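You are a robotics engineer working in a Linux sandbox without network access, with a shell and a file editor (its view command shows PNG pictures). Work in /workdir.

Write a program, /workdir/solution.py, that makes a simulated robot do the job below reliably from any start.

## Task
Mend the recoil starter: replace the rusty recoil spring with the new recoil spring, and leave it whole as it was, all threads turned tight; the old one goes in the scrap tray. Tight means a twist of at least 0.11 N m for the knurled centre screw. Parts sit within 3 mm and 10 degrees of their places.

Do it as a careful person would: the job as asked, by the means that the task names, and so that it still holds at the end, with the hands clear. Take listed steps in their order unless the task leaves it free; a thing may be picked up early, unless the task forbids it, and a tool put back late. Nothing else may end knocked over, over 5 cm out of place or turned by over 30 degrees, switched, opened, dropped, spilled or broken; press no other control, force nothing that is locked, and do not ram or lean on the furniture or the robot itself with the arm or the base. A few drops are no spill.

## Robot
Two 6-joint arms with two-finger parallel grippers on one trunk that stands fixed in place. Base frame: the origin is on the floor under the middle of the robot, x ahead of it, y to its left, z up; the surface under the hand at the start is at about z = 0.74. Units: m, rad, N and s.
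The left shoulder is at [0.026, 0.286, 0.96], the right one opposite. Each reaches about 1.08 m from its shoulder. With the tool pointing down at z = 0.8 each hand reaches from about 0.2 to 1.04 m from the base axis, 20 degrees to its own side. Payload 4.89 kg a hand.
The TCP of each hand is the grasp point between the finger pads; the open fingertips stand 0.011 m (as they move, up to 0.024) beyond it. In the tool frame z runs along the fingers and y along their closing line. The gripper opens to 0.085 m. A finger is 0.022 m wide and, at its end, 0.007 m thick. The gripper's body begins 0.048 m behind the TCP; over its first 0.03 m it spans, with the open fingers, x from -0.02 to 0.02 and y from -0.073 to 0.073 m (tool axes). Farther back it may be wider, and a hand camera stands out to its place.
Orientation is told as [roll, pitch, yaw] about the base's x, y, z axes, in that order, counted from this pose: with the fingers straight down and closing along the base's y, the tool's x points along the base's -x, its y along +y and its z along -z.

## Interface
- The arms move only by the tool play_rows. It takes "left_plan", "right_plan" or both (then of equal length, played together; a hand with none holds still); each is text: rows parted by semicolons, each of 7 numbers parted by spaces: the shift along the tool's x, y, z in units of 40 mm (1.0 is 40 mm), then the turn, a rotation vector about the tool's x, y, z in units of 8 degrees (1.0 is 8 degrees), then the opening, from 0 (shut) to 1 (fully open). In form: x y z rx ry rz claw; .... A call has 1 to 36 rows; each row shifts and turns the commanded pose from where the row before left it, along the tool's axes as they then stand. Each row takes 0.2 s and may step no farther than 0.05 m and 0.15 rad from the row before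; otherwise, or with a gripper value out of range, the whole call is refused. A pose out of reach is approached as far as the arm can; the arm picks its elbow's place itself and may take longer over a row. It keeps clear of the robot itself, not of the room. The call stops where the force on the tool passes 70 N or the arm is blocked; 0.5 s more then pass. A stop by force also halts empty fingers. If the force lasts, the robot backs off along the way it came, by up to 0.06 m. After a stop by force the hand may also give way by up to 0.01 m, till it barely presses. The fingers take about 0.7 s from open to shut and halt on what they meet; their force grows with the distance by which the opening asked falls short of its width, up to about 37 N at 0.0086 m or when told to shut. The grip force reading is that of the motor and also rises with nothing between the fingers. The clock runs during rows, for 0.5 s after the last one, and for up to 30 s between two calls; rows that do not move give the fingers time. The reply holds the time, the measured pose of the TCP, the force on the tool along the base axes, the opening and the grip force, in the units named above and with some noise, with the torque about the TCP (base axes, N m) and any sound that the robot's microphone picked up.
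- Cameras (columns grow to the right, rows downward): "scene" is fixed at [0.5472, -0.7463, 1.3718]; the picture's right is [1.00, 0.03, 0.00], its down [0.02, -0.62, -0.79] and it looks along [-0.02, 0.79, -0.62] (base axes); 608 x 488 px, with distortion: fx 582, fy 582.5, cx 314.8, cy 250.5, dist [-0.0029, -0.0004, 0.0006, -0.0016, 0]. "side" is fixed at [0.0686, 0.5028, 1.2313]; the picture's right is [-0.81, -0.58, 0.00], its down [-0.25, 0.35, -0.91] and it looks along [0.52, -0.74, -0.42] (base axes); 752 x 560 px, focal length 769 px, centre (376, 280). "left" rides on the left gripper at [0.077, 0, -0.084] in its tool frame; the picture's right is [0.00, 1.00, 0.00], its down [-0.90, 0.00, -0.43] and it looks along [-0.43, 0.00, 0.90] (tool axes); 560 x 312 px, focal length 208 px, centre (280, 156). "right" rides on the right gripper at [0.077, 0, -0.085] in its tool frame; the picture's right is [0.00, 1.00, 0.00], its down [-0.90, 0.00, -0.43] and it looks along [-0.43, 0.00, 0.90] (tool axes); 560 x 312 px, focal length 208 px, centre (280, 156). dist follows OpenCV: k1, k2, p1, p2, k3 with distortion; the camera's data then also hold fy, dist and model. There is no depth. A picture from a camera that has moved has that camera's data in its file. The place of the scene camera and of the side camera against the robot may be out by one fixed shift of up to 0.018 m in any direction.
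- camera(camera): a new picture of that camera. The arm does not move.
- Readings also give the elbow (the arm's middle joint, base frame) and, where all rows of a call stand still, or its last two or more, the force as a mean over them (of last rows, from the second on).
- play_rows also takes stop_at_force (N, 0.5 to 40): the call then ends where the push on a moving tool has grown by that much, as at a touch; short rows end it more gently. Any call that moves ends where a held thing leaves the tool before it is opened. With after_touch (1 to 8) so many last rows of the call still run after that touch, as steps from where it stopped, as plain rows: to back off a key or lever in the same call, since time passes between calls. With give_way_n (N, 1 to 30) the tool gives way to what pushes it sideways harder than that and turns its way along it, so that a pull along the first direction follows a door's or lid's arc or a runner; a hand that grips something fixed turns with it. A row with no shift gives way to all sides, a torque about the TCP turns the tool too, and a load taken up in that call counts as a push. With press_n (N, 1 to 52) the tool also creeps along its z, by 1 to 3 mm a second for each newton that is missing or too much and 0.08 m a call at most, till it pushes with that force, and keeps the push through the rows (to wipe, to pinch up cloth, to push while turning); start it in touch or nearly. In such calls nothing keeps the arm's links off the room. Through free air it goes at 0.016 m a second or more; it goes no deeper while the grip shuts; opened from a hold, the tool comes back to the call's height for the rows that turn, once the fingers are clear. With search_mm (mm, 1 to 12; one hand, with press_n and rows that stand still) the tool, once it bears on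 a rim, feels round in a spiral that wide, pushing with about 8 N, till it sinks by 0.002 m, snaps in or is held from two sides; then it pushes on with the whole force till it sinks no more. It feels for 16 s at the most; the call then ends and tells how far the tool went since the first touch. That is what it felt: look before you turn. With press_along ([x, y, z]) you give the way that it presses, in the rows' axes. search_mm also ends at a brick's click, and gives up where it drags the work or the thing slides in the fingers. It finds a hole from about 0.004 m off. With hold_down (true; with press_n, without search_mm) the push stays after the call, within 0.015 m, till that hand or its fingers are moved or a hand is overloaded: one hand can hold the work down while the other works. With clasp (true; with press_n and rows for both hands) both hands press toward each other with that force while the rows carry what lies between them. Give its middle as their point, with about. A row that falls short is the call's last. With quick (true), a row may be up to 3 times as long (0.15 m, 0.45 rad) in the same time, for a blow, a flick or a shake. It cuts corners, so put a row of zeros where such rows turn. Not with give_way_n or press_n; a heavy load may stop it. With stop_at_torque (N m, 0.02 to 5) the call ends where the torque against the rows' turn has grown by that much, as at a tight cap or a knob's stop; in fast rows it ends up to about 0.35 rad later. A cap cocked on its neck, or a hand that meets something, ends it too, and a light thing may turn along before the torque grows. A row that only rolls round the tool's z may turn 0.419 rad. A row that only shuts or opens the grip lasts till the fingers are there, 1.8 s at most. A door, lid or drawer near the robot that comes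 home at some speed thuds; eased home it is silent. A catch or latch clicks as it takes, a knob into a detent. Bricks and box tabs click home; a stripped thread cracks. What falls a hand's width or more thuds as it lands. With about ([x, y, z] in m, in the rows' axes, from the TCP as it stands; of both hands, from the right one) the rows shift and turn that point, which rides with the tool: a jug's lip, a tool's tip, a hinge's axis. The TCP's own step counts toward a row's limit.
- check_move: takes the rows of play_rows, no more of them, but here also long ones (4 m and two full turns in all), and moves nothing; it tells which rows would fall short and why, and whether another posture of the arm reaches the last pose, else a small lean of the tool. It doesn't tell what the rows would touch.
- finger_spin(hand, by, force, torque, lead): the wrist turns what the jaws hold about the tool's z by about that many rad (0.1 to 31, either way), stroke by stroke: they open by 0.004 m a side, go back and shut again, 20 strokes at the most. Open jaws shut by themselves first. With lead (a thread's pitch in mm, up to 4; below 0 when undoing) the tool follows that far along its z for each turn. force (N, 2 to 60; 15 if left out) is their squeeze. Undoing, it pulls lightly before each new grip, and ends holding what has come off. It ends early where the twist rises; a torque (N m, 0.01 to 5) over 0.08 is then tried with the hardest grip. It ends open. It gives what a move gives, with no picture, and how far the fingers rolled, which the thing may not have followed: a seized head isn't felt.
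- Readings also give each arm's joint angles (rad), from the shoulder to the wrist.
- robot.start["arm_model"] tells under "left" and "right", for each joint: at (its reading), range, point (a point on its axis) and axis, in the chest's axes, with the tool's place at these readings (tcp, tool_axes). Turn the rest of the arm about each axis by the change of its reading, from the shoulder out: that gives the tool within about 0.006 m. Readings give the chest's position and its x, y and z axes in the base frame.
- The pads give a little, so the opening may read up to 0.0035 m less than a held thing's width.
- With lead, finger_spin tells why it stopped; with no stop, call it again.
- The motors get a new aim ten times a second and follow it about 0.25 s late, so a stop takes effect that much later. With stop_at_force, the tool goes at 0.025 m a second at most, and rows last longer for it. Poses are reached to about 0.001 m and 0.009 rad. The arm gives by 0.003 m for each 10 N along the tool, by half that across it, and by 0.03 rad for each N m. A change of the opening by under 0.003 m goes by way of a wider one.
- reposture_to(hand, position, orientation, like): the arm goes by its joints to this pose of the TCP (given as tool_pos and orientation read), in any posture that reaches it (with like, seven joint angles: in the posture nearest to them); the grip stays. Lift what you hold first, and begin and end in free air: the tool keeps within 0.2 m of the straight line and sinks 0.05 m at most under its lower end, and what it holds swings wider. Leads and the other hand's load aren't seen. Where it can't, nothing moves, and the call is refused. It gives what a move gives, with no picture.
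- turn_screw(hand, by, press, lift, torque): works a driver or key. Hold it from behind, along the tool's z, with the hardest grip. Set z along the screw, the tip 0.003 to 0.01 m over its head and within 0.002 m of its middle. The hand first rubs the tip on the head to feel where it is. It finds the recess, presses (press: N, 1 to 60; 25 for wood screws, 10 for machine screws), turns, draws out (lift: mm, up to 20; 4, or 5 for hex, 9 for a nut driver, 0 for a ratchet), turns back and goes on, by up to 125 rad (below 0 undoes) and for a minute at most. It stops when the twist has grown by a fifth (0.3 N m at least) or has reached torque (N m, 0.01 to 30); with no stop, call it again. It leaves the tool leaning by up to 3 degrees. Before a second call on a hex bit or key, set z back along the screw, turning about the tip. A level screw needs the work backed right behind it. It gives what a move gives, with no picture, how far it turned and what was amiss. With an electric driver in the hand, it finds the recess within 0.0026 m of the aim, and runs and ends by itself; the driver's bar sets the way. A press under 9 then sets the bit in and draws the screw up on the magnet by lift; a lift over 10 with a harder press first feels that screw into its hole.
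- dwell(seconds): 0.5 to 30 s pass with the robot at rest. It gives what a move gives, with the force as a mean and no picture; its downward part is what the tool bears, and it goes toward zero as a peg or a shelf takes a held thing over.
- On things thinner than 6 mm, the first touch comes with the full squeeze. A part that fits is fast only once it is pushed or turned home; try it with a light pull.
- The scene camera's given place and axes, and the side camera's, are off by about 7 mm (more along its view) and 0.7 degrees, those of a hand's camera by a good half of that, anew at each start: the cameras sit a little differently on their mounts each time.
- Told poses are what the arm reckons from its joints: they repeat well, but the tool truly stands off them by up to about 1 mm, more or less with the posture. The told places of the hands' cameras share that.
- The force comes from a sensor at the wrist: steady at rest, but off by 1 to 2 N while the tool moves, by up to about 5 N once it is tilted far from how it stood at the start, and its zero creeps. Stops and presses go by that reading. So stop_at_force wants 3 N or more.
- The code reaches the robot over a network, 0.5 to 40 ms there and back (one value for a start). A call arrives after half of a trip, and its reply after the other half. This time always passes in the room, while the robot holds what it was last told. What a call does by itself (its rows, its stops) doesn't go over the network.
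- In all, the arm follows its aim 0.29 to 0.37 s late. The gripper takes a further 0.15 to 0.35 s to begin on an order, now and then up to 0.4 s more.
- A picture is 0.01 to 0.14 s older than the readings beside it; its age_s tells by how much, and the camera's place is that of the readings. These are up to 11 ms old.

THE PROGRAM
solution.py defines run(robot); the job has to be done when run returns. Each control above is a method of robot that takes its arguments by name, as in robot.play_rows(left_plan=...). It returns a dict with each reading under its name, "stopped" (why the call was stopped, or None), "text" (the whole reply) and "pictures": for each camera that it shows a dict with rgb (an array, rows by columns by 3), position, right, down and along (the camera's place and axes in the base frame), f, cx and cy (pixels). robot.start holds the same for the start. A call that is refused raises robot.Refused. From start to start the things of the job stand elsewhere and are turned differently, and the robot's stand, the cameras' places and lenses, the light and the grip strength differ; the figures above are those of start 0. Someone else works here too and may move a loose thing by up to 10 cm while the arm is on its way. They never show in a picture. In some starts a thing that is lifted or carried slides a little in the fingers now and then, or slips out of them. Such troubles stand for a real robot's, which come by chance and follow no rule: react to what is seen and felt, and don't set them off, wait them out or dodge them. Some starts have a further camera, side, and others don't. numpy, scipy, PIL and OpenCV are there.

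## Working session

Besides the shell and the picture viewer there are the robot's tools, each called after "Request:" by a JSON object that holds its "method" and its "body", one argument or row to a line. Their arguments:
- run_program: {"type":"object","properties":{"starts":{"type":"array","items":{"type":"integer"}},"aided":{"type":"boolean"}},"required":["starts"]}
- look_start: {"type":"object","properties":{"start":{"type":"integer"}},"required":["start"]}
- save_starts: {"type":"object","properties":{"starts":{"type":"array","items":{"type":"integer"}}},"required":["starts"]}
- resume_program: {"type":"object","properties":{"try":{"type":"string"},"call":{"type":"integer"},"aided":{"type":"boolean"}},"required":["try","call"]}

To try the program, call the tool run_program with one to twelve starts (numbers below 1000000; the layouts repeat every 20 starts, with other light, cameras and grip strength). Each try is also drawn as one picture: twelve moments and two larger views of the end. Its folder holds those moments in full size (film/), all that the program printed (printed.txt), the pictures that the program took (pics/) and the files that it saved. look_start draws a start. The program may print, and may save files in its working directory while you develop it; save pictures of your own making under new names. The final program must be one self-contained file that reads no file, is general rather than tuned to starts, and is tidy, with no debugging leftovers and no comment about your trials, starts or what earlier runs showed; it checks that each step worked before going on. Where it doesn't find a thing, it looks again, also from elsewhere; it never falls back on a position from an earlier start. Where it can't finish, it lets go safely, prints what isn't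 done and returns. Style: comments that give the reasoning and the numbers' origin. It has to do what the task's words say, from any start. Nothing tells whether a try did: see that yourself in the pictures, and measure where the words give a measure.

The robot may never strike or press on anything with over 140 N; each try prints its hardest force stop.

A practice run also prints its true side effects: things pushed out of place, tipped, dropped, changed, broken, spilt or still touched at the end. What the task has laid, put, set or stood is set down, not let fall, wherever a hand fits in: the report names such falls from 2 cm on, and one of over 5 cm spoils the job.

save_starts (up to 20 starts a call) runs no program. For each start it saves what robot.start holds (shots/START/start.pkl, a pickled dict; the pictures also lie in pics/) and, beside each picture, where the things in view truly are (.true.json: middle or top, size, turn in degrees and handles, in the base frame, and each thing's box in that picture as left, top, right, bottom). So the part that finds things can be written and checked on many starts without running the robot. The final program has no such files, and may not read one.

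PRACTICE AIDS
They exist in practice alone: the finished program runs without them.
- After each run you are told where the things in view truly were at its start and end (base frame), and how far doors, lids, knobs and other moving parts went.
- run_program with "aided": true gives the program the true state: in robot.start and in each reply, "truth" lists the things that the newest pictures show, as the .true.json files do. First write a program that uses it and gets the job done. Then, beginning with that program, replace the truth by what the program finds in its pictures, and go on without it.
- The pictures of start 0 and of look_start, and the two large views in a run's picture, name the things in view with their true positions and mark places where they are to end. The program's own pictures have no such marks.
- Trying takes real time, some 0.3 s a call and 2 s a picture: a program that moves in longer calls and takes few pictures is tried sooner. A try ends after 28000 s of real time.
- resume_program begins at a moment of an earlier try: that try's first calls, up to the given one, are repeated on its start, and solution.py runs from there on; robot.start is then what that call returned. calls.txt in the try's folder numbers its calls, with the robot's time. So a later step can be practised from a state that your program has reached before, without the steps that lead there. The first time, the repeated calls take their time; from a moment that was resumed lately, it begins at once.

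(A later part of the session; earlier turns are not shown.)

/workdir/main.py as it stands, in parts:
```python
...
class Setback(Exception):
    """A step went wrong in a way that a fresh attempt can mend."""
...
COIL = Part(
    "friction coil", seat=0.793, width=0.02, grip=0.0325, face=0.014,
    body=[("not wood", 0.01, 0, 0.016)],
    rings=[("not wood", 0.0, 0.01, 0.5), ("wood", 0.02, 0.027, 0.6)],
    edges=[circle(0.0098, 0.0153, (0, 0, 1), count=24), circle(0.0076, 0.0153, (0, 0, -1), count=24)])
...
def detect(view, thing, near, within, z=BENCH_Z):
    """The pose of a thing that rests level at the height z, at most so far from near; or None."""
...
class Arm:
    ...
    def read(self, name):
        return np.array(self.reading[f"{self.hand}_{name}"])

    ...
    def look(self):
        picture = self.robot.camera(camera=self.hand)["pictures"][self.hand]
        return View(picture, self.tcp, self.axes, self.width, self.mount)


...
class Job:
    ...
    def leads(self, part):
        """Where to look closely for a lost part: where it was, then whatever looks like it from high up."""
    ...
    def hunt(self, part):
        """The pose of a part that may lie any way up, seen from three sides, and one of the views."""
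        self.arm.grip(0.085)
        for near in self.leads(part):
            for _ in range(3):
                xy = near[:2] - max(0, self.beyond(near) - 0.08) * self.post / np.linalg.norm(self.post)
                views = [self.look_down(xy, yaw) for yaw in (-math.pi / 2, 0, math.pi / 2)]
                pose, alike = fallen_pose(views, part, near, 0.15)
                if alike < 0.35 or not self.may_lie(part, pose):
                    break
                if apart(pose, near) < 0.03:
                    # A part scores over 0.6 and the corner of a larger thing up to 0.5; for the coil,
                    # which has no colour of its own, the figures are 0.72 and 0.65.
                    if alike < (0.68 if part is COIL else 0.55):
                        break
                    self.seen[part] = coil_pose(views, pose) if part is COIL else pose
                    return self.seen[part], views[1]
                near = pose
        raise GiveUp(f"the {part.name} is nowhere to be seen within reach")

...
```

```bash
cd /workdir && sed -n 860,1280p main.py
```

```text
        reach = np.linalg.norm(xy - self.arm.base, axis=-1)
        cost = np.linalg.norm(xy - self.post, axis=-1) + 2 * np.maximum(self.beyond(xy) + 0.03, 0)
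        cost += 10 * np.maximum(0.1 - room, 0)
        cost[(room < needed) | (reach < 0.3) | (reach > REACH)] = np.inf
        if np.isinf(cost.min()):
            raise GiveUp("there is no room on the bench")
        return xy.reshape(-1, 2)[cost.argmin()]

    def bench_spot(self, part):
        if part not in self.spots:
            xy, room = self.bench
            self.spots[part] = self.roomy_spot(xy, room, part.radius + 0.02)
            np.minimum(room, np.linalg.norm(xy - self.spots[part], axis=-1) - part.radius, out=room)
        return self.spots[part]

    def find_lane(self):
        """A spot in front of the starter where the hand can lean far over to the middle of the bench
        and some way back: bare from 0.13 m on the arm's side of it to 0.19 m on the other."""
        xy, room = self.map_bench(self.post - [0.25, 0])
        room = np.min([np.roll(room, int(cells * self.arm.side), 1) for cells in (-12, 0, 12, 24)], 0)
        far_enough = np.linalg.norm(xy - self.arm.base, axis=-1) > 0.37     # leaning back folds the arm
        return self.roomy_spot(xy, room * far_enough * (xy[..., 0] < self.post[0] - 0.15), 0.06)

    # ------------------------------------------------------------ holding things

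    def close_on(self, part, pose):
        self.arm.grip(0)
        axes = self.arm.axes
        self.held = Grip(part, axes.T @ (pose[:3] - self.arm.tcp), axes.T @ axes_of(pose), part.width)

    def holding(self):
        """The pads give by up to 3.5 mm. Fingers that have lost a part may shut on the post, 14 mm thick."""
        return self.held is not None and -0.004 < self.arm.width - self.held.width < 0.003

    def check_grip(self):
        if not self.holding():
            raise Setback(f"the {self.held.part.name} is not in the fingers")

    def held_pose(self):
        return pose_of(self.arm.tcp + self.arm.axes @ self.held.place, self.arm.axes @ self.held.axes)

    def hand_for(self, place, axes):
        """The pose of the tool that gives the held part this place and these axes."""
        tool = axes @ self.held.axes.T
        return place - tool @ self.held.place, tool

    def reach_for(self, part, tcp, axes, short):
        """The last 20 mm to a part, along the fingers; they may stop so much short of their aim."""
        arm = self.arm
        arm.settle(tcp - 0.02 * axes[:, 2], axes)
        arm.move(tcp, axes, guard=TOUCH)
        if (tcp - arm.tcp) @ axes[:, 2] > short:
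            raise Setback(f"the fingers met something on their way down to the {part.name}")

    def take(self, part):
        arm = self.arm
        arm.grip(part.opening)
        pose, view = self.locate(part)
        if part is REEL:    # the fingers go on its hub, between the pawls
            yaw = pawl_yaw(view, pose)
        else:
            yaw = roomy_yaw(view, part, pose) if pose[2] == BENCH_Z else 0.0
        # Look again from just above: that is twice as exact, and shows whether it is still there.
        arm.move(point(pose, LOW_Z), about_z(yaw) @ DOWN)
        arm.settle(pose[:3] + (part.grip + 0.035) * UP, about_z(yaw) @ DOWN)
        view = arm.look()
        pose = detect(view, part, pose, 0.008, pose[2])
        if pose is None:
            raise Setback(f"the {part.name} is no longer where it was")
        if part is OLD_SPRING and apart(pose, self.post) < 0.006:
            pose[:2] = self.post    # rust on red shows poorly, and the post holds it true
        pose[5] = yaw + wrap(pawl_yaw(view, pose) - yaw, math.pi) if part is REEL else yaw
        if part is REEL and self.reel_yaw is None:
            self.reel_yaw = pose[5]
        if part is REEL and pose[2] == BENCH_Z:
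            pawls_show, coil_shows = riders(view, pose)
            if not pawls_show:
                raise GiveUp("a pawl has come off the rope reel")
            if self.coil_rides and (self.jolted or not coil_shows):
                self.take_coil_off(pose)
                return self.take(part)
        self.reach_for(part, pose[:3] + part.grip * UP, axes_of(pose) @ DOWN, short=0.003)
        self.close_on(part, pose)
        self.check_grip()

    def take_coil_off(self, reel):
        """After a jolt the coil may stand anywhere between the pawls, or be gone. The fingers
        find out by shutting there, and from then on the coil is moved by itself."""
        self.coil_rides = False
        pose = reel + [0, 0, COIL.seat - REEL.seat, 0, 0, 0]
        self.reach_for(COIL, pose[:3] + COIL.grip * UP, axes_of(reel) @ DOWN, short=0.003)
        self.close_on(COIL, pose)
        if self.holding():
            self.shift(COIL, self.onto_bench)
        self.held = None
        self.withdraw()

    def lift(self):
        """Straight up, feeling for a snag, till the part passes 12 mm over the post."""
        part, pose = self.held.part, self.held_pose()
        rise = POST_TOP + 0.012 + part.hang(pose) - pose[2]
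        if rise > 0.002:
            stopped = self.arm.move_to_height(self.arm.aim[0][2] + rise, guard=3 * TOUCH)
            self.check_grip()
            if stopped:
                raise Setback(f"the {part.name} does not lift freely")

    def carry(self, xy, axes=None):
        """Bring the held part over xy, level unless axes are given.
        It goes gently, as the pawls and the coil lie loose on the reel."""
        self.lift()
        now = self.held_pose()
        self.arm.move(*self.hand_for(point(xy, now[2]), about_z(now[5]) if axes is None else axes), step=0.02)
        self.check_grip()

    def lower(self, z):
        """Down till the part bears on something. Gives how far above z its place is then."""
        self.arm.move_to_height(self.arm.tcp[2] - (self.held_pose()[2] - z) - 0.005, guard=TOUCH)
        self.check_grip()
        return self.held_pose()[2] - z

    def lower_onto(self, floor):
        return self.lower(floor + self.held.part.hang(self.held_pose()))

    def let_go(self, width):
        if self.held is not None:
            self.seen[self.held.part] = self.held_pose()
        self.held = None
        self.arm.grip(width)

    def release(self):
        self.let_go(self.held.width + 0.014)
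        self.arm.move(self.arm.tcp - 0.035 * self.arm.axes[:, 2], guard=2 * TOUCH)

    def expect(self, part, xy, z, within):
        if detect(self.arm.look(), part, xy, within, z) is None:
            raise Setback(f"the {part.name} does not show where it was put")

    def withdraw(self):
        """Set down what is held where it is, open the fingers, which may have shut on the post, and rise."""
        arm = self.arm
        if self.holding():
            arm.move_to_height(BENCH_Z, guard=TOUCH)
        if arm.claw == 0:
            self.let_go(max(arm.width + 0.014, 0.03))
        if arm.tcp[2] < LOW_Z - 0.002 and arm.move_to_height(LOW_Z, guard=3 * TOUCH):
            raise GiveUp("the hand is caught")

    def shift(self, part, put):
        """Take a part from wherever it is and put it away, afresh after each setback."""
        failed_takes = failed_puts = 0
        for _ in range(12):
            try:
                if self.holding() and failed_puts >= 2:     # the grip itself may be at fault
                    failed_puts = 0
                    self.set_aside()
                if not self.holding():
                    self.withdraw()
                    failed_takes += 1
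                    if failed_takes > 2:
                        self.set_upright(part, even_if_level=failed_takes > 3)
                    self.take(part)
                    failed_takes = failed_puts = 0
                return put(part)
            except Setback as setback:
                failed_puts += 1
                self.jolted |= part is REEL
                print(f"Trying again: {setback}.")
        raise GiveUp(f"the {part.name} could not be put in its place")

    def set_aside(self):
        part = self.held.part
        (self.into_stand if part is SCREW else self.onto_bench)(part)

    # ------------------------------------------------------------ parts that have fallen over

    def set_upright(self, part, even_if_level):
        """Find a part however it lies, and turn it in stages till it stands on the bench or in its stand."""
        lane, twists = None, [0, math.pi / 2, math.pi / 4, -math.pi / 4]
        for _ in range(8):
            pose, view = self.hunt(part)
            standing = slant_of(axes_of(pose))[1] < part.square and any(
                apart(pose, xy) < within and abs(pose[2] - z) < 0.004 for xy, within, z in self.rests(part, pose))
            if standing and not even_if_level:
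                return
            lane = self.find_lane() if lane is None else lane
            try:
                if self.turn_over(part, pose, view, lane, twists[0]) == 0:
                    return
                even_if_level, twists = False, sorted(twists, key=abs)
            except Setback as setback:
                print(f"Trying again: {setback}.")
                twists.append(twists.pop(0))    # the fingers may find room another way round
            self.withdraw()
        raise GiveUp(f"the {part.name} cannot be set upright")

    def turn_over(self, part, pose, view, lane, twist):
        """Take a part with the hand leaning toward its top, put it down leaning the other way, and give
        the tilt that it has then. Only the lane has room to lean far, so it may have to be laid there first."""
        along = -self.arm.side * math.pi / 2
        axis = axes_of(pose)[:, 2]
        middle = pose[:3] + part.middle * axis
        heading, tilt = slant_of(axes_of(pose))
        if len(part.body) == 1 and axis @ aslant(along, 0.3)[:, 2] < 0:     # either face may be up
            heading, tilt = heading + math.pi, math.pi - tilt
        if abs(wrap(tilt, math.pi / 2)) < part.square:
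            tilt = round(tilt / (math.pi / 2)) * math.pi / 2
        in_lane = apart(pose, lane) < 0.04
        if tilt in (0, math.pi):
            heading = along if in_lane else roomy_yaw(view, part, pose)
        if tilt < LEAN_IN_CLUTTER + LEAN_BACK:
            lean, later = min(tilt, LEAN_IN_CLUTTER), 0
        elif part is REEL:
            raise GiveUp("the rope reel has fallen over and shed its pawls")
        elif in_lane and abs(wrap(heading - along)) < 0.4 and not twist:
            # A disc on its edge holds the camera higher, so the hand can lean back till the disc topples.
            back = LEAN_BACK * (1.5 if part.radius > 0.02 and tilt > 2 else 1)
            lean, later = LEAN_IN_LANE, max(0, tilt - LEAN_IN_LANE - back)
        else:
            lean, later = 0, tilt
        if part is REEL:
            twist = wrap(pawl_yaw(view, pose) - heading, math.pi)
        lying = aslant(heading, tilt)
        self.take_fallen(part, pose_of(middle - part.middle * lying[:, 2], lying),
                         aslant(heading, lean) @ about_z(twist) @ DOWN, aslant(heading, tilt - later)[:, 2])
        if part is SCREW and later == 0:
            self.insert(part, self.stand, SOCKET_TOP + SHANK, SOCKET_TOP, np.eye(3))
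        else:
            self.carry(lane, aslant(along, later))
            self.lower_onto(BENCH_Z - 0.01)     # by touch, as it may not sit in the fingers as reckoned
        self.release()
        return later

    def take_fallen(self, part, pose, axes, later_up):
        arm = self.arm
        tcp, width = fallen_grip(part, pose, axes, later_up)
        arm.grip(width + 0.014)
        arm.travel(point(tcp - 0.02 * axes[:, 2], max(LOW_Z, tcp[2] + 0.04)), axes)
        self.reach_for(part, tcp, axes, short=0.005)
        self.close_on(part, pose)
        if arm.width > 0.008:   # it may have swung round as the fingers shut
            self.held = self.held._replace(width=arm.width)
        self.check_grip()

    # ------------------------------------------------------------ putting things away

    def onto_bench(self, part):
        spot = self.bench_spot(part)
        self.carry(spot)
        if self.lower(BENCH_Z) > 0.006:
            del self.spots[part]
            raise Setback(f"something lies where the {part.name} was to go")
        self.release()
        self.expect(part, spot, BENCH_Z, 0.015)

    def insert(self, part, xy, mouth, seat, axes=None):
        """Lower a part over a post or into a hole, which it meets at the height mouth."""
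        self.carry(xy, axes)
        self.arm.settle(*self.hand_for(point(xy, mouth + 0.004), about_z(self.held_pose()[5])))
        for _ in range(4):
            if self.lower(seat) < 0.003:
                return
            self.arm.feel_for_hole()    # it bears on a rim, or on the step of the post
            self.check_grip()
        raise Setback(f"the {part.name} does not go home")

    def into_stand(self, part):
        self.insert(part, self.stand, SOCKET_TOP + SHANK, SOCKET_TOP, np.eye(3))
        self.release()
        self.expect(part, self.stand, SOCKET_TOP, 0.003)

    def onto_post(self, part):
        axes = None
        if part is REEL:    # turned as it was; its two pawls make a half turn the same
            now = self.held_pose()[5]
            axes = about_z(now + wrap(self.reel_yaw - now, math.pi))
        self.insert(part, self.post, POST_TOP, part.seat, axes)
        self.release()
        self.expect(part, self.post, part.seat, 0.003)

    def coil_onto_post(self, part):
        # The fingertips stay over the pawls, and the coil slides the last 8 mm down the post.
        self.insert(part, self.post, POST_TOP, part.seat + 0.013, about_z(self.reel_yaw))
        self.release()

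    def coil_home(self):
        if not self.coil_rides:
            self.shift(COIL, self.coil_onto_post)

    def tray_approach(self):
        """The held spring's axes, tilted no more than it takes to reach the tray's floor with 15 mm in hand."""
        if apart(self.tray, self.arm.base) < REACH:
            return np.eye(3)
        yaw = self.arm.bearing(self.tray)
        farther = point(self.tray, TRAY_FLOOR) + 0.015 * about_z(yaw)[:, 0]
        for lean in np.arange(0, 0.61, 0.05):
            if self.arm.reaches(*self.hand_for(farther, aslant(yaw, -lean))):
                return aslant(yaw, -lean)
        raise GiveUp("the scrap tray is out of reach")

    def into_tray(self, part):
        arm = self.arm
        self.lift()
        for _ in range(3):      # the tray is loose, so see that it is still under the hand
            self.carry(self.tray, self.tray_approach())
            view = arm.look()
            view.hide(part, self.held_pose())
            tray = detect(view, TRAY, self.tray, 0.15)
            if tray is None:
                self.onto_bench(part)
                self.tray = self.seek(TRAY, self.tray)
                raise Setback("the scrap tray was not where it had been")
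            moved, self.tray = apart(tray, self.tray), tray
            if moved < 0.008:
                break
        if self.lower_onto(TRAY_FLOOR) > 0.008:
            raise Setback("the rusty spring met something above the tray's floor")
        self.release()
        arm.move_to_height(LOW_Z + 0.03)
        view = arm.look()
        tray = detect(view, TRAY, self.tray, 0.15)
        self.tray = self.seek(TRAY, self.tray) if tray is None else tray
        if detect(view, part, self.tray, 0.05, TRAY_FLOOR) is None:
            raise Setback("the rusty spring does not show in the tray")

    # ------------------------------------------------------------ the screw's thread

    def straddle_screw(self):
        """Set the open fingers square about the screw's head, and give its pose.
        The wrist drifts while it spins, so this comes before each spell of turning."""
        self.let_go(SCREW.opening)
        pose = np.array([*self.post, SCREW.seat + np.clip(self.raised, 0, THREAD), 0, 0, 0])
        self.arm.move(point(self.post, self.arm.tcp[2]), DOWN)
        self.arm.settle(pose[:3] + SCREW.grip * UP, DOWN)
        return pose

    def unscrew(self):
        arm = self.arm
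        self.withdraw()
        self.look_down(self.post)
        for _ in range(12):
            pose = self.straddle_screw()
            if self.raised > THREAD:    # it should be free: a light pull tells
                self.close_on(SCREW, pose)
                if not self.holding() or not arm.move_to_height(arm.tcp[2] + 0.005, guard=TOUCH):
                    return
                self.straddle_screw()
            # Past the thread's expected end go on by half turns, so that a free screw is not left rattling.
            angle = float(np.clip((THREAD - self.raised) / RISE_PER_RAD + 3, 3, 31))
            self.raised += arm.spin(-angle, force=30, torque=0.5) * RISE_PER_RAD
            if arm.claw == 0:           # it has come off, and is held
                self.raised = THREAD
                return self.close_on(SCREW, pose_of(arm.tcp - SCREW.grip * UP, arm.axes @ DOWN))
        raise GiveUp("the centre screw does not come off")

    def bears_twist(self):
        """Twist the screw slowly and feel whether it stands firm at more than the torque asked for."""
        arm = self.arm
        self.close_on(SCREW, self.straddle_screw())
        self.check_grip()
        stopped = arm.play(30 * [[0, 0, 0, 0, 0, 0.02 / math.radians(8)]], stop_at_torque=TIGHT)
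        arm.aim = arm.tcp, arm.axes
        self.let_go(SCREW.opening)
        return "torque" in (stopped or "")

    def screw_home(self):
        arm = self.arm
        if self.raised >= THREAD:
            self.shift(SCREW, lambda part: self.insert(part, self.post, POST_TOP + SHANK, part.seat + THREAD))
            self.raised, self.held, self.seen[SCREW] = THREAD, None, self.post
        for _ in range(8):
            if self.raised < THREAD:
                self.straddle_screw()
            self.raised -= arm.spin(31, force=15, torque=TIGHT) * RISE_PER_RAD
            if "nothing" in (arm.reading["stopped"] or ""):
                self.raised = THREAD
                raise Setback("the screw is not between the fingers")
            if arm.reading["stopped"] and self.raised < 0.0015 and self.bears_twist():
                return
        raise GiveUp("the centre screw does not come tight")

    def finish(self):
        """Set down whatever is still held, and take the hand clear."""
        try:
            if self.holding():
                self.set_aside()
        except (Setback, GiveUp) as trouble:
            print(f"The part in the fingers is set down where it is: {trouble}.")
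        self.withdraw()
        self.arm.move_to_height(max(self.arm.tcp[2], 1.0))


def persist(step):
    for _ in range(2):
        try:
            return step()
        except Setback as setback:
            print(f"Trying again: {setback}.")
    step()


def run(robot):
    job = Job(robot)
    steps = job.steps()
    try:
        while steps:
            persist(steps[0][1])
            steps.pop(0)
        print("The starter is mended, and the rusty spring is in the scrap tray.")
    except (Setback, GiveUp, robot.Refused) as trouble:
        print(f"Stopped: {trouble}. Not done: {'; '.join(name for name, _ in steps)}.")
    try:
        job.finish()
    except (Setback, GiveUp, robot.Refused) as trouble:
        print(f"The hand could not be taken clear: {trouble}.")
```

```bash
cd /workdir && cat mk.sh && cat dev/harness.py && cat an.py
```

```text
#!/bin/sh
(cat /workdir/main.py; echo; echo "MODE=dict($1)"; cat /workdir/dev/harness.py) > /workdir/solution.py && python3 -m py_compile /workdir/solution.py


# ======== development harness
_run = run
class _Log:
    def __init__(s, robot):
        s.r=robot; s.Refused=robot.Refused; s.T={}; s.n=0; s.k=0; s.last=robot.start; s.f=open('log.txt','w',buffering=1); s.job=None; s.plan={}
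        s.upd(robot.start); s.start={k:v for k,v in robot.start.items() if k!='truth'}; s.hist=[]
    def upd(s, r):
        k=0
        for t in r.get('truth',[]):
            if 'centre' not in t: continue
            n=t['name']
            if 'pawl' in n: n+=str(k); k+=1
            s.T[n]=t
    def inject(s,n,kw,st,h):
        import random
        H=s.job.held
        if n!='play_rows' or H is None or H[0].name not in MODE.get('drop',()): return
        top=st.split('>')[0]
        if 'press_n' in kw or h+'_plan' not in kw or not st.endswith('move'): return
        key=(H[0].name,top)
        if top not in MODE.get('tops',('into_stand','onto_bench','into_tray','onto_post','screw_home')): return
        if key not in s.plan:
            s.plan[key]=[random.choices(['lift','carry','lower'],MODE.get('phases',(3,5,2)))[0] if random.random()<MODE.get('p',1) else None for _ in range(MODE.get('times',1))]
        if not s.plan[key]: return
        ph='lift' if 'lift>' in st else 'lower' if ('lower>' in st or 'settle>' in st) else 'carry' if 'carry>' in st else None
        rows=kw[h+'_plan'].split(';')
        if ph is None or ph!=s.plan[key][0] or len(rows)<6: return
        s.plan[key].pop(0)
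        k=random.randrange(0,min(len(rows)-4,MODE.get('kmax',99) if ph=='lift' else 99))
        op='%.4f'%((H.width+0.005)/0.085)
        if MODE.get('tip') and ph=='carry':
            a=random.uniform(*MODE['tip'])*random.choice((-1,1)); m=int(abs(a)/0.14)+1; cl=rows[0].split()[6]
            s.r.play_rows(**{h+'_plan':';'.join(rows[:k]+['0 0 0 %.4f 0 0 %s'%(a/m/math.radians(8),cl)]*m+['0 0 0 0 0 0 '+cl]*2)}); s.n+=1
            rows=['0 0 0 0 0 0 0']*6; k=0
        rows=rows[:k]+[' '.join(x.split()[:6]+[op]) for x in rows[k:k+4]]
        r=s.r.play_rows(**{**kw,h+'_plan':';'.join(rows)})
        s.r.dwell(seconds=1.5)
        r=s.r.play_rows(**{h+'_plan':'0 0 0 0 0 0 0'}); s.n+=2; s.upd(r)
        r['stopped']='the held thing left the tool'
        nm={'new spring':'new recoil spring','rusty spring':'rusty recoil spring','centre screw':'knurled centre screw'}.get(H[0].name,H[0].name)
        names=[nm]+([x for x in s.T if 'pawl' in x or 'coil'==x[-4:]] if nm=='rope reel' else [])
        seen={t['name'] for t in r.get('truth',[])}
        s.f.write('### DROP call %d z%.0f %s %s %s %d/%d: '%(s.n,r[h+'_tool_pos'][2]*1e3,H[0].name,top,ph,k,len(kw[h+'_plan'].split(';'))-2)+'; '.join('%s%s z%.0f tilt %s yaw %s'%('' if x.rstrip('01') in seen else '?',((np.array(s.T[x]['centre'][:2])-s.job.post)*1e3).round().tolist(),s.T[x]['centre'][2]*1e3,s.T[x].get('tilt'),s.T[x].get('yaw')) for x in names if x in s.T)+'\n')
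        return r
    def __getattr__(s, n):
        import pickle,inspect
        f=getattr(s.r,n)
        def g(**kw):
            st=[x.function for x in inspect.stack(0)[1:]]
            st='>'.join(x for x in reversed(st[:st.index('run')]) if x not in('<lambda>','play','shift','persist','<genexpr>','<module>'))
            h=s.job.arm.hand
            r=s.inject(n,kw,st,h) or f(**kw); s.upd(r); s.n+=1
            if n=='camera':
                a=s.job.arm
                pickle.dump({'pic':r['pictures'][kw['camera']],'p':a.tcp,'R':a.axes,'w':a.width,'truth':r.get('truth'),'mount':a.mount.copy(),'post':s.job.post,'stand':s.job.stand,'tray':s.job.tray,'st':st,'held':s.job.held and (s.job.held[0].name,*s.job.held[1:])},open('c%03d.pkl'%s.n,'wb'))
                s.f.write('%3d PIC %s\n'%(s.n,st))
            elif n!='check_move':
                p=np.array(r[h+'_tool_pos']); o=r[h+'_orientation']; R=about_z(o[2])@turn([0,o[1],0])@turn([o[0],0,0])@DOWN
                l='%3d %6.1f %s p%s o%s w%.1f F%s'%(s.n,r['time_s'],st,(p*1e3).round(1).tolist(),np.round(o,2).tolist(),r[h+'_grip_width']*1e3,r[h+'_ft_force'])
                H=s.job.held
                if H is not None:
                    nm,dz={'new spring':('new recoil spring',.0065),'rusty spring':('rusty recoil spring',.0065),'rope reel':('rope reel',.018),'cam plate':('cam plate',.006),'centre screw':('knurled centre screw',.001),'friction coil':('friction coil',.008)}.get(H[0].name,('',0))
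                    if nm in s.T:
                        t=s.T[nm]; b=np.array(t['centre'])-dz*(R@H[2])[:,2]
                        l+=' HELD %s true%s est%s tilt %s/%.0f'%(nm[:5],((R.T@(b-p))*1e3).round(1).tolist(),(H[1]*1e3).round(1).tolist(),t.get('tilt'),math.degrees(np.linalg.norm(pose_of(p,R@H[2])[3:5])))
                ex=[x for x in r['text'].split('\n') if 'joints allow' not in x and not x.startswith(('left_','right_','chest','time','strokes','stops so far'))]
                if ex: l+=' !! '+' | '.join(ex)[:420]
                s.f.write(l+'\n')
            s.hist.append((n,st,dict(s.T)))
            return {k:v for k,v in r.items() if k!='truth'}
        return g
def run(robot):
    import builtins,pickle,traceback
    global Job,print,fallen_pose,detect,fit
    FP,DE,FI=fallen_pose,detect,fit
    sup=[]
    def fit(*a,**k):
        r=FI(*a,**k); sup.append(r[1]); return r
    def detect(view,thing,near,within,z=BENCH_Z):
        sup.clear(); p=DE(view,thing,near,within,z)
        L.f.write('    DET %s z%.3f sup %s off %s\n'%(thing.name,z,'%.2f'%max(sup) if sup else '-',p is not None and '%.1f'%(apart(p,near)*1e3))); return p
    def fallen_pose(views,part,near,within,ro=()):
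        p,a=FP(views,part,near,within,ro)
        nm,dz={'new spring':('new recoil spring',.0065),'rusty spring':('rusty recoil spring',.0065),'rope reel':('rope reel',.018),'cam plate':('cam plate',.006),'centre screw':('knurled centre screw',.001),'friction coil':('friction coil',.008)}[part.name]
        t=L.T.get(nm)
        pickle.dump((part.name,np.array(near),within,len(views),t),open('f%03d.pkl'%L.n,'wb'))
        L.f.write('### FALLEN %d %s views %d like %.2f '%(L.n,part.name,len(views),a)+('' if p is None or t is None else 'err %s slant %s true %s z%.0f tilt %s'%(((p[:3]+dz*axes_of(p)[:,2]-t['centre'])*1e3).round(1).tolist(),np.degrees(slant_of(axes_of(p))).round().tolist(),((np.array(t['centre'][:2])-L.job.post)*1e3).round().tolist(),t['centre'][2]*1e3,t.get('tilt')))+'\n')
        return p,a
    L=_Log(robot); J=Job
    def mk(r):
        L.job=J(r)
        if 'steps' in MODE:
            S=L.job.steps(); L.job.steps=lambda:[S[i] if isinstance(i,int) else (i,lambda i=i:eval(i,globals(),{'j':L.job})) for i in MODE['steps']]
        return L.job
    Job=mk
    def print(*a):
        L.f.write('### '+' '.join(map(str,a))+'\n'); (MODE.get('quiet') and 'Trying' in str(a[0])) or builtins.print(*a)
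    try: _run(L)
    except Exception: print(traceback.format_exc())
    finally:
        Job=J; fallen_pose,detect,fit=FP,DE,FI
        L.f.write('post %s stand %s mount %s spots %s\n'%(L.job.post,L.job.stand,L.job.arm.mount.round(4),{k.name:v.round(3).tolist() for k,v in L.job.spots.items()}))
        pickle.dump(L.hist,open('hist.pkl','wb'))
import sys,re,glob,numpy as np
# brief account of harness runs: prints, searches, grips and releases of fallen parts
for d in sys.argv[1:]:
  for f in sorted(glob.glob('runs/%s*/log.txt'%d),key=lambda x:(x.split('_')[0],int(re.findall(r'start(\d+)',x)[0]))):
    print('==',f)
    for l in open(f):
        l=l.rstrip()
        m=re.search(r'true\[(.*?)\] est\[(.*?)\] tilt (\S+)/(\d+)',l)
        show=l.startswith('###') and 'mended' not in l and 'left the tool' not in l and 'does not stand' not in l or 'feel_for_hole' in l
        if m and 'let_go' not in l and 'w0.0' not in l and re.search('lower|lift',l):
            e=np.array(eval(m[1]))-np.array(eval(m[2]))
            if abs(e).max()>2.5 or abs(float(m[3])-float(m[4]))>4: show=True
        if '!!' in l and not re.search('fingers rolled|changed by as much|torque grew|left the tool',l): show=True
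        l=re.sub(r'move_to_height>|>move\b|set_upright>| HELD \w+|stopped in row \d+ \(left hand\): | \d+\.\d (?=[a-z])',lambda m:' ' if m[0][1].isdigit() else '',l)
        if show: print(re.sub(r'the commanded pose.*|the force on the tool changed.*','',l)[:260])
```

```bash
cd /workdir && cp main.py dev/main_v3.py && python3 - <<'E'
s=open('main.py').read()
s=s.replace('''        view = arm.look()
        pose = detect(view, part, pose, 0.008, pose[2])
        if pose is None:
            raise Setback(f"the {part.name} is no longer where it was")
''','''        view = arm.look()
        if part is not COIL:        # from so near, each of its turns looks like its rim
            pose = detect(view, part, pose, 0.008, pose[2])
        if pose is None:
            raise Setback(f"the {part.name} is no longer where it was")
''')
s=s.replace('''        for near in self.leads(part):
            for _ in range(3):''','''        for near in self.leads(part):
            for _ in range(4):''')
open('main.py','w').write(s)
E
./mk.sh ""
```

```text
(no output)
```

Request:
{"method": "run_program", "body": {
  "starts": [40,41,42,43,44,45,46,47,48,49],
  "aided": true
}}

```text
start 40: the program ran to its end; ended at 705 s after 201 calls; force stops 0; side effects: none; picture: runs/036_start40/film.png
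truly, at the start (base frame, m): new recoil spring middle [0.454, 0.042, 0.747], turned -13.0 degrees; rope reel middle [0.61, 0.02, 0.785], turned -90.0 degrees; yellow starter pawl middle [0.61, 0.002, 0.8], turned -90.0 degrees; yellow starter pawl middle [0.61, 0.038, 0.8], turned 90.0 degrees; cam plate middle [0.61, 0.02, 0.815], turned -90.0 degrees; knurled centre screw middle [0.61, 0.02, 0.823], turned -90.0 degrees; scrap tray top [0.57, -0.285, 0.744], turned 90.0 degrees; scrap tray middle [0.57, -0.285, 0.754], turned -90.0 degrees; starter leaflet middle [0.849, -0.085, 0.873], turned -77.0 degrees; bronze pivot bush middle [0.64, -0.62, 0.757], turned -90.0 degrees; rubber damper middle [0.698, -0.62, 0.756], turned -90.0 degrees; blue retaining cap middle [0.756, -0.62, 0.754], turned -90.0 degrees
truly, at the end (base frame, m): new recoil spring middle [0.611, 0.02, 0.761], turned -14.0 degrees; rope reel middle [0.61, 0.02, 0.785], turned -91.0 degrees; yellow starter pawl middle [0.61, 0.002, 0.8], turned -91.0 degrees; yellow starter pawl middle [0.611, 0.039, 0.8], turned 89.0 degrees; friction coil middle [0.61, 0.02, 0.801], turned -91.0 degrees; cam plate middle [0.611, 0.02, 0.815], turned -90.0 degrees; knurled centre screw middle [0.61, 0.02, 0.823], turned 79.0 degrees; rusty recoil spring middle [0.571, -0.287, 0.75], turned -90.0 degrees; scrap tray top [0.57, -0.285, 0.744], turned 90.0 degrees; starter leaflet middle [0.849, -0.085, 0.873], turned -77.0 degrees; scrap tray middle [0.57, -0.285, 0.754], turned -90.0 degrees; bronze pivot bush middle [0.64, -0.62, 0.757], turned -90.0 degrees
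The starter is mended, and the rusty spring is in the scrap tray.

start 41: the program ran to its end; ended at 697 s after 213 calls; force stops 0; side effects: none; picture: runs/036_start41/film.png
truly, at the start (base frame, m): new recoil spring middle [0.64, -0.094, 0.747], turned -176.0 degrees; rope reel middle [0.71, 0.12, 0.785], turned -90.0 degrees; yellow starter pawl middle [0.71, 0.102, 0.8], turned -90.0 degrees; yellow starter pawl middle [0.71, 0.139, 0.8], turned 90.0 degrees; friction coil middle [0.71, 0.12, 0.801], turned -90.0 degrees; cam plate middle [0.71, 0.12, 0.815], turned -90.0 degrees; knurled centre screw middle [0.71, 0.12, 0.823], turned -90.0 degrees; scrap tray top [0.506, -0.076, 0.744], turned -88.0 degrees; starter leaflet middle [0.935, 0.216, 0.873], turned -77.0 degrees; scrap tray middle [0.506, -0.076, 0.754], turned 92.0 degrees
truly, at the end (base frame, m): new recoil spring middle [0.71, 0.12, 0.761], turned -176.0 degrees; rope reel middle [0.711, 0.12, 0.785], turned -88.0 degrees; yellow starter pawl middle [0.712, 0.102, 0.8], turned -88.0 degrees; yellow starter pawl middle [0.71, 0.139, 0.8], turned 92.0 degrees; friction coil middle [0.71, 0.12, 0.801], turned -88.0 degrees; cam plate middle [0.71, 0.12, 0.815], turned -90.0 degrees; knurled centre screw middle [0.71, 0.12, 0.823], turned 11.0 degrees; rusty recoil spring middle [0.506, -0.077, 0.75], turned -90.0 degrees; scrap tray top [0.506, -0.076, 0.744], turned -88.0 degrees; starter leaflet middle [0.935, 0.216, 0.873], turned -77.0 degrees; scrap tray middle [0.506, -0.076, 0.754], turned 92.0 degrees
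The starter is mended, and the rusty spring is in the scrap tray.

start 42: the program ran to its end; ended at 716 s after 216 calls; force stops 0; side effects: none; picture: runs/036_start42/film.png
truly, at the start (base frame, m): new recoil spring middle [0.431, -0.125, 0.747], turned 6.0 degrees; rope reel middle [0.51, 0.02, 0.785], turned -90.0 degrees; yellow starter pawl middle [0.51, 0.002, 0.8], turned -90.0 degrees; yellow starter pawl middle [0.51, 0.039, 0.8], turned 90.0 degrees; cam plate middle [0.51, 0.02, 0.815], turned -90.0 degrees; knurled centre screw middle [0.51, 0.02, 0.823], turned -90.0 degrees; scrap tray top [0.47, -0.285, 0.744], turned 90.0 degrees; scrap tray middle [0.47, -0.285, 0.754], turned -90.0 degrees; starter leaflet middle [0.754, -0.097, 0.873], turned -106.0 degrees
truly, at the end (base frame, m): new recoil spring middle [0.51, 0.02, 0.761], turned 6.0 degrees; rope reel middle [0.511, 0.02, 0.785], turned -91.0 degrees; yellow starter pawl middle [0.51, 0.002, 0.8], turned -91.0 degrees; yellow starter pawl middle [0.511, 0.039, 0.8], turned 89.0 degrees; friction coil middle [0.51, 0.02, 0.801], turned -91.0 degrees; cam plate middle [0.51, 0.02, 0.815], turned -90.0 degrees; knurled centre screw middle [0.51, 0.02, 0.823], turned -32.0 degrees; rusty recoil spring middle [0.47, -0.286, 0.75], turned -90.0 degrees; scrap tray top [0.47, -0.285, 0.744], turned 90.0 degrees; starter leaflet middle [0.754, -0.097, 0.873], turned -106.0 degrees; scrap tray middle [0.47, -0.285, 0.754], turned -90.0 degrees; bronze pivot bush middle [0.54, -0.62, 0.757], turned -90.0 degrees; bronze pivot bush middle [0.54, -0.67, 0.757], turned -90.0 degrees; rubber damper middle [0.598, -0.62, 0.756], turned -90.0 degrees; rubber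 damper middle [0.598, -0.67, 0.756], turned -90.0 degrees
The starter is mended, and the rusty spring is in the scrap tray.

start 43: the program ran to its end; ended at 712 s after 221 calls; force stops 0; side effects: none; picture: runs/036_start43/film.png
truly, at the start (base frame, m): new recoil spring middle [0.389, -0.006, 0.747], turned 168.0 degrees; rope reel middle [0.56, 0.17, 0.785], turned -90.0 degrees; yellow starter pawl middle [0.56, 0.152, 0.8], turned -90.0 degrees; yellow starter pawl middle [0.56, 0.188, 0.8], turned 90.0 degrees; cam plate middle [0.56, 0.17, 0.815], turned -90.0 degrees; knurled centre screw middle [0.56, 0.17, 0.823], turned -90.0 degrees; scrap tray top [0.52, -0.135, 0.744], turned 90.0 degrees; scrap tray middle [0.52, -0.135, 0.754], turned -90.0 degrees; starter leaflet middle [0.866, 0.128, 0.873], turned -87.0 degrees; bronze pivot bush middle [0.59, -0.47, 0.757], turned -90.0 degrees
truly, at the end (base frame, m): new recoil spring middle [0.56, 0.17, 0.761], turned 166.0 degrees; rope reel middle [0.56, 0.17, 0.785], turned -88.0 degrees; yellow starter pawl middle [0.561, 0.152, 0.8], turned -89.0 degrees; yellow starter pawl middle [0.559, 0.189, 0.8], turned 93.0 degrees; friction coil middle [0.56, 0.17, 0.801], turned -88.0 degrees; cam plate middle [0.561, 0.17, 0.815], turned -90.0 degrees; knurled centre screw middle [0.56, 0.17, 0.823], turned 8.0 degrees; rusty recoil spring middle [0.52, -0.135, 0.75], turned -90.0 degrees; scrap tray top [0.52, -0.135, 0.744], turned 90.0 degrees; starter leaflet middle [0.866, 0.128, 0.873], turned -87.0 degrees; scrap tray middle [0.52, -0.135, 0.754], turned -90.0 degrees; bronze pivot bush middle [0.59, -0.52, 0.757], turned -90.0 degrees; bronze pivot bush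 middle [0.59, -0.47, 0.757], turned -90.0 degrees; rubber damper middle [0.648, -0.52, 0.756], turned -90.0 degrees; rubber damper middle [0.648, -0.47, 0.756], turned -90.0 degrees
The starter is mended, and the rusty spring is in the scrap tray.

start 44: the program ran to its end; ended at 721 s after 223 calls; force stops 0; side effects: none; picture: runs/036_start44/film.png
truly, at the start (base frame, m): new recoil spring middle [0.375, 0.118, 0.747], turned 137.0 degrees; rope reel middle [0.51, 0.12, 0.785], turned -90.0 degrees; yellow starter pawl middle [0.51, 0.102, 0.8], turned -90.0 degrees; yellow starter pawl middle [0.51, 0.138, 0.8], turned 90.0 degrees; cam plate middle [0.51, 0.12, 0.815], turned -90.0 degrees; knurled centre screw middle [0.51, 0.12, 0.823], turned -90.0 degrees; scrap tray top [0.47, -0.185, 0.744], turned 90.0 degrees; scrap tray middle [0.47, -0.185, 0.754], turned -90.0 degrees; starter leaflet middle [0.784, 0.071, 0.873], turned -99.0 degrees
truly, at the end (base frame, m): new recoil spring middle [0.511, 0.12, 0.761], turned 136.0 degrees; rope reel middle [0.51, 0.12, 0.785], turned -89.0 degrees; yellow starter pawl middle [0.511, 0.101, 0.8], turned -89.0 degrees; yellow starter pawl middle [0.51, 0.139, 0.8], turned 91.0 degrees; friction coil middle [0.51, 0.12, 0.801], turned -89.0 degrees; cam plate middle [0.511, 0.12, 0.815], turned -90.0 degrees; knurled centre screw middle [0.51, 0.12, 0.823], turned 83.0 degrees; rusty recoil spring middle [0.469, -0.186, 0.75], turned -90.0 degrees; scrap tray top [0.47, -0.185, 0.744], turned 90.0 degrees; starter leaflet middle [0.784, 0.071, 0.873], turned -99.0 degrees; scrap tray middle [0.47, -0.185, 0.754], turned -90.0 degrees; needle bearing middle [0.656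, -0.67, 0.773], turned -90.0 degrees
The starter is mended, and the rusty spring is in the scrap tray.

start 45: the program ran to its end; ended at 700 s after 200 calls; force stops 0; side effects: none; picture: runs/036_start45/film.png
truly, at the start (base frame, m): new recoil spring middle [0.314, -0.028, 0.747], turned -146.0 degrees; rope reel middle [0.51, 0.02, 0.785], turned -90.0 degrees; yellow starter pawl middle [0.51, 0.002, 0.8], turned -90.0 degrees; yellow starter pawl middle [0.51, 0.038, 0.8], turned 90.0 degrees; friction coil middle [0.51, 0.02, 0.801], turned -90.0 degrees; cam plate middle [0.51, 0.02, 0.815], turned -90.0 degrees; knurled centre screw middle [0.51, 0.02, 0.823], turned -90.0 degrees; scrap tray top [0.47, -0.285, 0.744], turned 90.0 degrees; starter leaflet middle [0.797, -0.002, 0.873], turned -78.0 degrees; scrap tray middle [0.47, -0.285, 0.754], turned -90.0 degrees; starter grips carton middle [0.95, 0.35, 0.78], turned -83.0 degrees
truly, at the end (base frame, m): new recoil spring middle [0.51, 0.02, 0.761], turned -145.0 degrees; rope reel middle [0.509, 0.02, 0.785], turned -89.0 degrees; yellow starter pawl middle [0.51, 0.002, 0.8], turned -89.0 degrees; yellow starter pawl middle [0.509, 0.039, 0.8], turned 91.0 degrees; friction coil middle [0.51, 0.02, 0.801], turned -90.0 degrees; cam plate middle [0.51, 0.021, 0.815], turned -90.0 degrees; knurled centre screw middle [0.51, 0.02, 0.823], turned -31.0 degrees; rusty recoil spring middle [0.47, -0.286, 0.75], turned -90.0 degrees; scrap tray top [0.47, -0.285, 0.744], turned 90.0 degrees; starter leaflet middle [0.797, -0.002, 0.873], turned -78.0 degrees; scrap tray middle [0.47, -0.285, 0.754], turned -90.0 degrees; bronze pivot bush middle [0.54, -0.62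, 0.757], turned -90.0 degrees; bronze pivot bush middle [0.54, -0.67, 0.757], turned -90.0 degrees; rubber damper middle [0.598, -0.62, 0.756], turned -90.0 degrees; rubber damper middle [0.598, -0.67, 0.756], turned -90.0 degrees
The starter is mended, and the rusty spring is in the scrap tray.

start 46: the program ran to its end; ended at 715 s after 219 calls; force stops 0; side effects: none; picture: runs/036_start46/film.png
truly, at the start (base frame, m): new recoil spring middle [0.386, 0.041, 0.747], turned -140.0 degrees; rope reel middle [0.56, 0.17, 0.785], turned -90.0 degrees; yellow starter pawl middle [0.56, 0.152, 0.8], turned -90.0 degrees; yellow starter pawl middle [0.56, 0.188, 0.8], turned 90.0 degrees; cam plate middle [0.56, 0.17, 0.815], turned -90.0 degrees; knurled centre screw middle [0.56, 0.17, 0.823], turned -90.0 degrees; scrap tray top [0.52, -0.135, 0.744], turned 90.0 degrees; scrap tray middle [0.52, -0.135, 0.754], turned -90.0 degrees; rubber damper middle [0.648, -0.47, 0.756], turned -90.0 degrees; bronze pivot bush middle [0.59, -0.47, 0.757], turned -90.0 degrees; blue retaining cap middle [0.706, -0.47, 0.754], turned -90.0 degrees; rubber damper middle [0.648, -0.52, 0.756], turned -90.0 degrees; starter leaflet middle [0.867, 0.076, 0.873], turned -107.0 degrees; bronze pivot bush middle [0.59, -0.52, 0.757], turned -90.0 degrees; blue retaining cap middle [0.706, -0.52, 0.754], turned -90.0 degrees
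truly, at the end (base frame, m): new recoil spring middle [0.56, 0.17, 0.761], turned -139.0 degrees; rope reel middle [0.56, 0.171, 0.785], turned -88.0 degrees; yellow starter pawl middle [0.561, 0.152, 0.8], turned -88.0 degrees; yellow starter pawl middle [0.559, 0.189, 0.8], turned 92.0 degrees; cam plate middle [0.561, 0.17, 0.815], turned -90.0 degrees; knurled centre screw middle [0.56, 0.17, 0.823], turned 78.0 degrees; rusty recoil spring middle [0.52, -0.135, 0.75], turned -90.0 degrees; scrap tray top [0.52, -0.135, 0.744], turned 90.0 degrees; starter leaflet middle [0.867, 0.076, 0.873], turned -107.0 degrees; scrap tray middle [0.52, -0.135, 0.754], turned -90.0 degrees; bronze pivot bush middle [0.59, -0.52, 0.757], turned -90.0 degrees; bronze pivot bush middle [0.59, -0.47, 0.757], turned -90.0 degrees; rubber damper middle [0.648, -0.52, 0.756], turned -90.0 degrees; rubber damper middle [0.648, -0.47, 0.756], turned -90.0 degrees
The starter is mended, and the rusty spring is in the scrap tray.

start 47: the program ran to its end; ended at 752 s after 217 calls; force stops 0; side effects: none; picture: runs/036_start47/film.png
truly, at the start (base frame, m): new recoil spring middle [0.473, 0.163, 0.747], turned -139.0 degrees; rope reel middle [0.66, 0.17, 0.785], turned -90.0 degrees; yellow starter pawl middle [0.66, 0.152, 0.8], turned -90.0 degrees; yellow starter pawl middle [0.66, 0.188, 0.8], turned 90.0 degrees; cam plate middle [0.66, 0.17, 0.815], turned -90.0 degrees; knurled centre screw middle [0.66, 0.17, 0.823], turned -90.0 degrees; scrap tray top [0.62, -0.135, 0.744], turned 90.0 degrees; scrap tray middle [0.62, -0.135, 0.754], turned -90.0 degrees
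truly, at the end (base frame, m): new recoil spring middle [0.66, 0.17, 0.761], turned -138.0 degrees; rope reel middle [0.66, 0.17, 0.785], turned -89.0 degrees; yellow starter pawl middle [0.661, 0.152, 0.8], turned -89.0 degrees; yellow starter pawl middle [0.659, 0.189, 0.8], turned 91.0 degrees; friction coil middle [0.66, 0.17, 0.801], turned -89.0 degrees; cam plate middle [0.66, 0.17, 0.815], turned -90.0 degrees; knurled centre screw middle [0.66, 0.17, 0.823], turned -82.0 degrees; rusty recoil spring middle [0.619, -0.135, 0.75], turned -90.0 degrees; scrap tray top [0.62, -0.135, 0.744], turned 90.0 degrees; starter leaflet middle [0.931, 0.099, 0.873], turned -87.0 degrees; scrap tray middle [0.62, -0.135, 0.754], turned -90.0 degrees
The starter is mended, and the rusty spring is in the scrap tray.

start 48: the program ran to its end; ended at 731 s after 213 calls; force stops 0; side effects: none; picture: runs/036_start48/film.png
truly, at the start (base frame, m): new recoil spring middle [0.344, 0.135, 0.747], turned 15.0 degrees; rope reel middle [0.51, 0.22, 0.785], turned -90.0 degrees; yellow starter pawl middle [0.51, 0.202, 0.8], turned -90.0 degrees; yellow starter pawl middle [0.51, 0.238, 0.8], turned 90.0 degrees; friction coil middle [0.51, 0.22, 0.801], turned -90.0 degrees; cam plate middle [0.51, 0.22, 0.815], turned -90.0 degrees; knurled centre screw middle [0.51, 0.22, 0.823], turned -90.0 degrees; scrap tray top [0.47, -0.085, 0.744], turned 90.0 degrees; scrap tray middle [0.47, -0.085, 0.754], turned -90.0 degrees; starter leaflet middle [0.764, 0.108, 0.873], turned -82.0 degrees
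truly, at the end (base frame, m): new recoil spring middle [0.51, 0.22, 0.761], turned 15.0 degrees; rope reel middle [0.51, 0.22, 0.785], turned -90.0 degrees; yellow starter pawl middle [0.511, 0.201, 0.8], turned -90.0 degrees; yellow starter pawl middle [0.51, 0.238, 0.8], turned 90.0 degrees; friction coil middle [0.51, 0.22, 0.801], turned -90.0 degrees; cam plate middle [0.511, 0.22, 0.815], turned -90.0 degrees; knurled centre screw middle [0.51, 0.22, 0.823], turned 82.0 degrees; rusty recoil spring middle [0.47, -0.086, 0.75], turned -90.0 degrees; scrap tray top [0.47, -0.085, 0.744], turned 90.0 degrees; starter leaflet middle [0.764, 0.108, 0.873], turned -82.0 degrees; scrap tray middle [0.47, -0.085, 0.754], turned -90.0 degrees; bronze pivot bush middle [0.54, -0.47, 0.757], turned -90.0 degrees; bronze pivot bush middle [0.54, -0.42, 0.757], turned -90.0 degrees; rubber damper middle [0.598, -0.47, 0.756], turned -90.0 degrees; needle bearing middle [0.656, -0.57, 0.773], turned -90.0 degrees; rubber damper middle [0.598, -0.42, 0.756], turned -90.0 degrees
The starter is mended, and the rusty spring is in the scrap tray.

start 49: the program ran to its end; ended at 763 s after 234 calls; force stops 0; side effects: none; picture: runs/036_start49/film.png
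truly, at the start (base frame, m): new recoil spring middle [0.464, -0.01, 0.747], turned -30.0 degrees; rope reel middle [0.56, 0.17, 0.785], turned -90.0 degrees; yellow starter pawl middle [0.56, 0.152, 0.8], turned -90.0 degrees; yellow starter pawl middle [0.56, 0.188, 0.8], turned 90.0 degrees; cam plate middle [0.56, 0.17, 0.815], turned -90.0 degrees; knurled centre screw middle [0.56, 0.17, 0.823], turned -90.0 degrees; scrap tray top [0.52, -0.135, 0.744], turned 90.0 degrees; scrap tray middle [0.52, -0.135, 0.754], turned -90.0 degrees; starter leaflet middle [0.791, 0.112, 0.873], turned -104.0 degrees; bronze pivot bush middle [0.59, -0.47, 0.757], turned -90.0 degrees
truly, at the end (base frame, m): new recoil spring middle [0.561, 0.17, 0.761], turned -30.0 degrees; rope reel middle [0.56, 0.17, 0.785], turned -90.0 degrees; yellow starter pawl middle [0.56, 0.151, 0.8], turned -90.0 degrees; yellow starter pawl middle [0.56, 0.188, 0.8], turned 90.0 degrees; friction coil middle [0.56, 0.17, 0.801], turned -90.0 degrees; cam plate middle [0.561, 0.17, 0.815], turned -90.0 degrees; knurled centre screw middle [0.56, 0.17, 0.823], turned 8.0 degrees; rusty recoil spring middle [0.521, -0.136, 0.75], turned -90.0 degrees; scrap tray top [0.52, -0.135, 0.744], turned 90.0 degrees; starter leaflet middle [0.791, 0.112, 0.873], turned -104.0 degrees; scrap tray middle [0.52, -0.135, 0.754], turned -90.0 degrees; bronze pivot bush middle [0.59, -0.52, 0.757], turned -90.0 degrees; bronze pivot bush middle [0.59, -0.47, 0.757], turned -90.0 degrees; rubber damper middle [0.648, -0.52, 0.756], turned -90.0 degrees; rubber damper middle [0.648, -0.47, 0.756], turned -90.0 degrees
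Trying again: stopped in row 10 (left hand): the held thing left the tool; the commanded pose is now the measured one.
The starter is mended, and the rusty spring is in the scrap tray.
```

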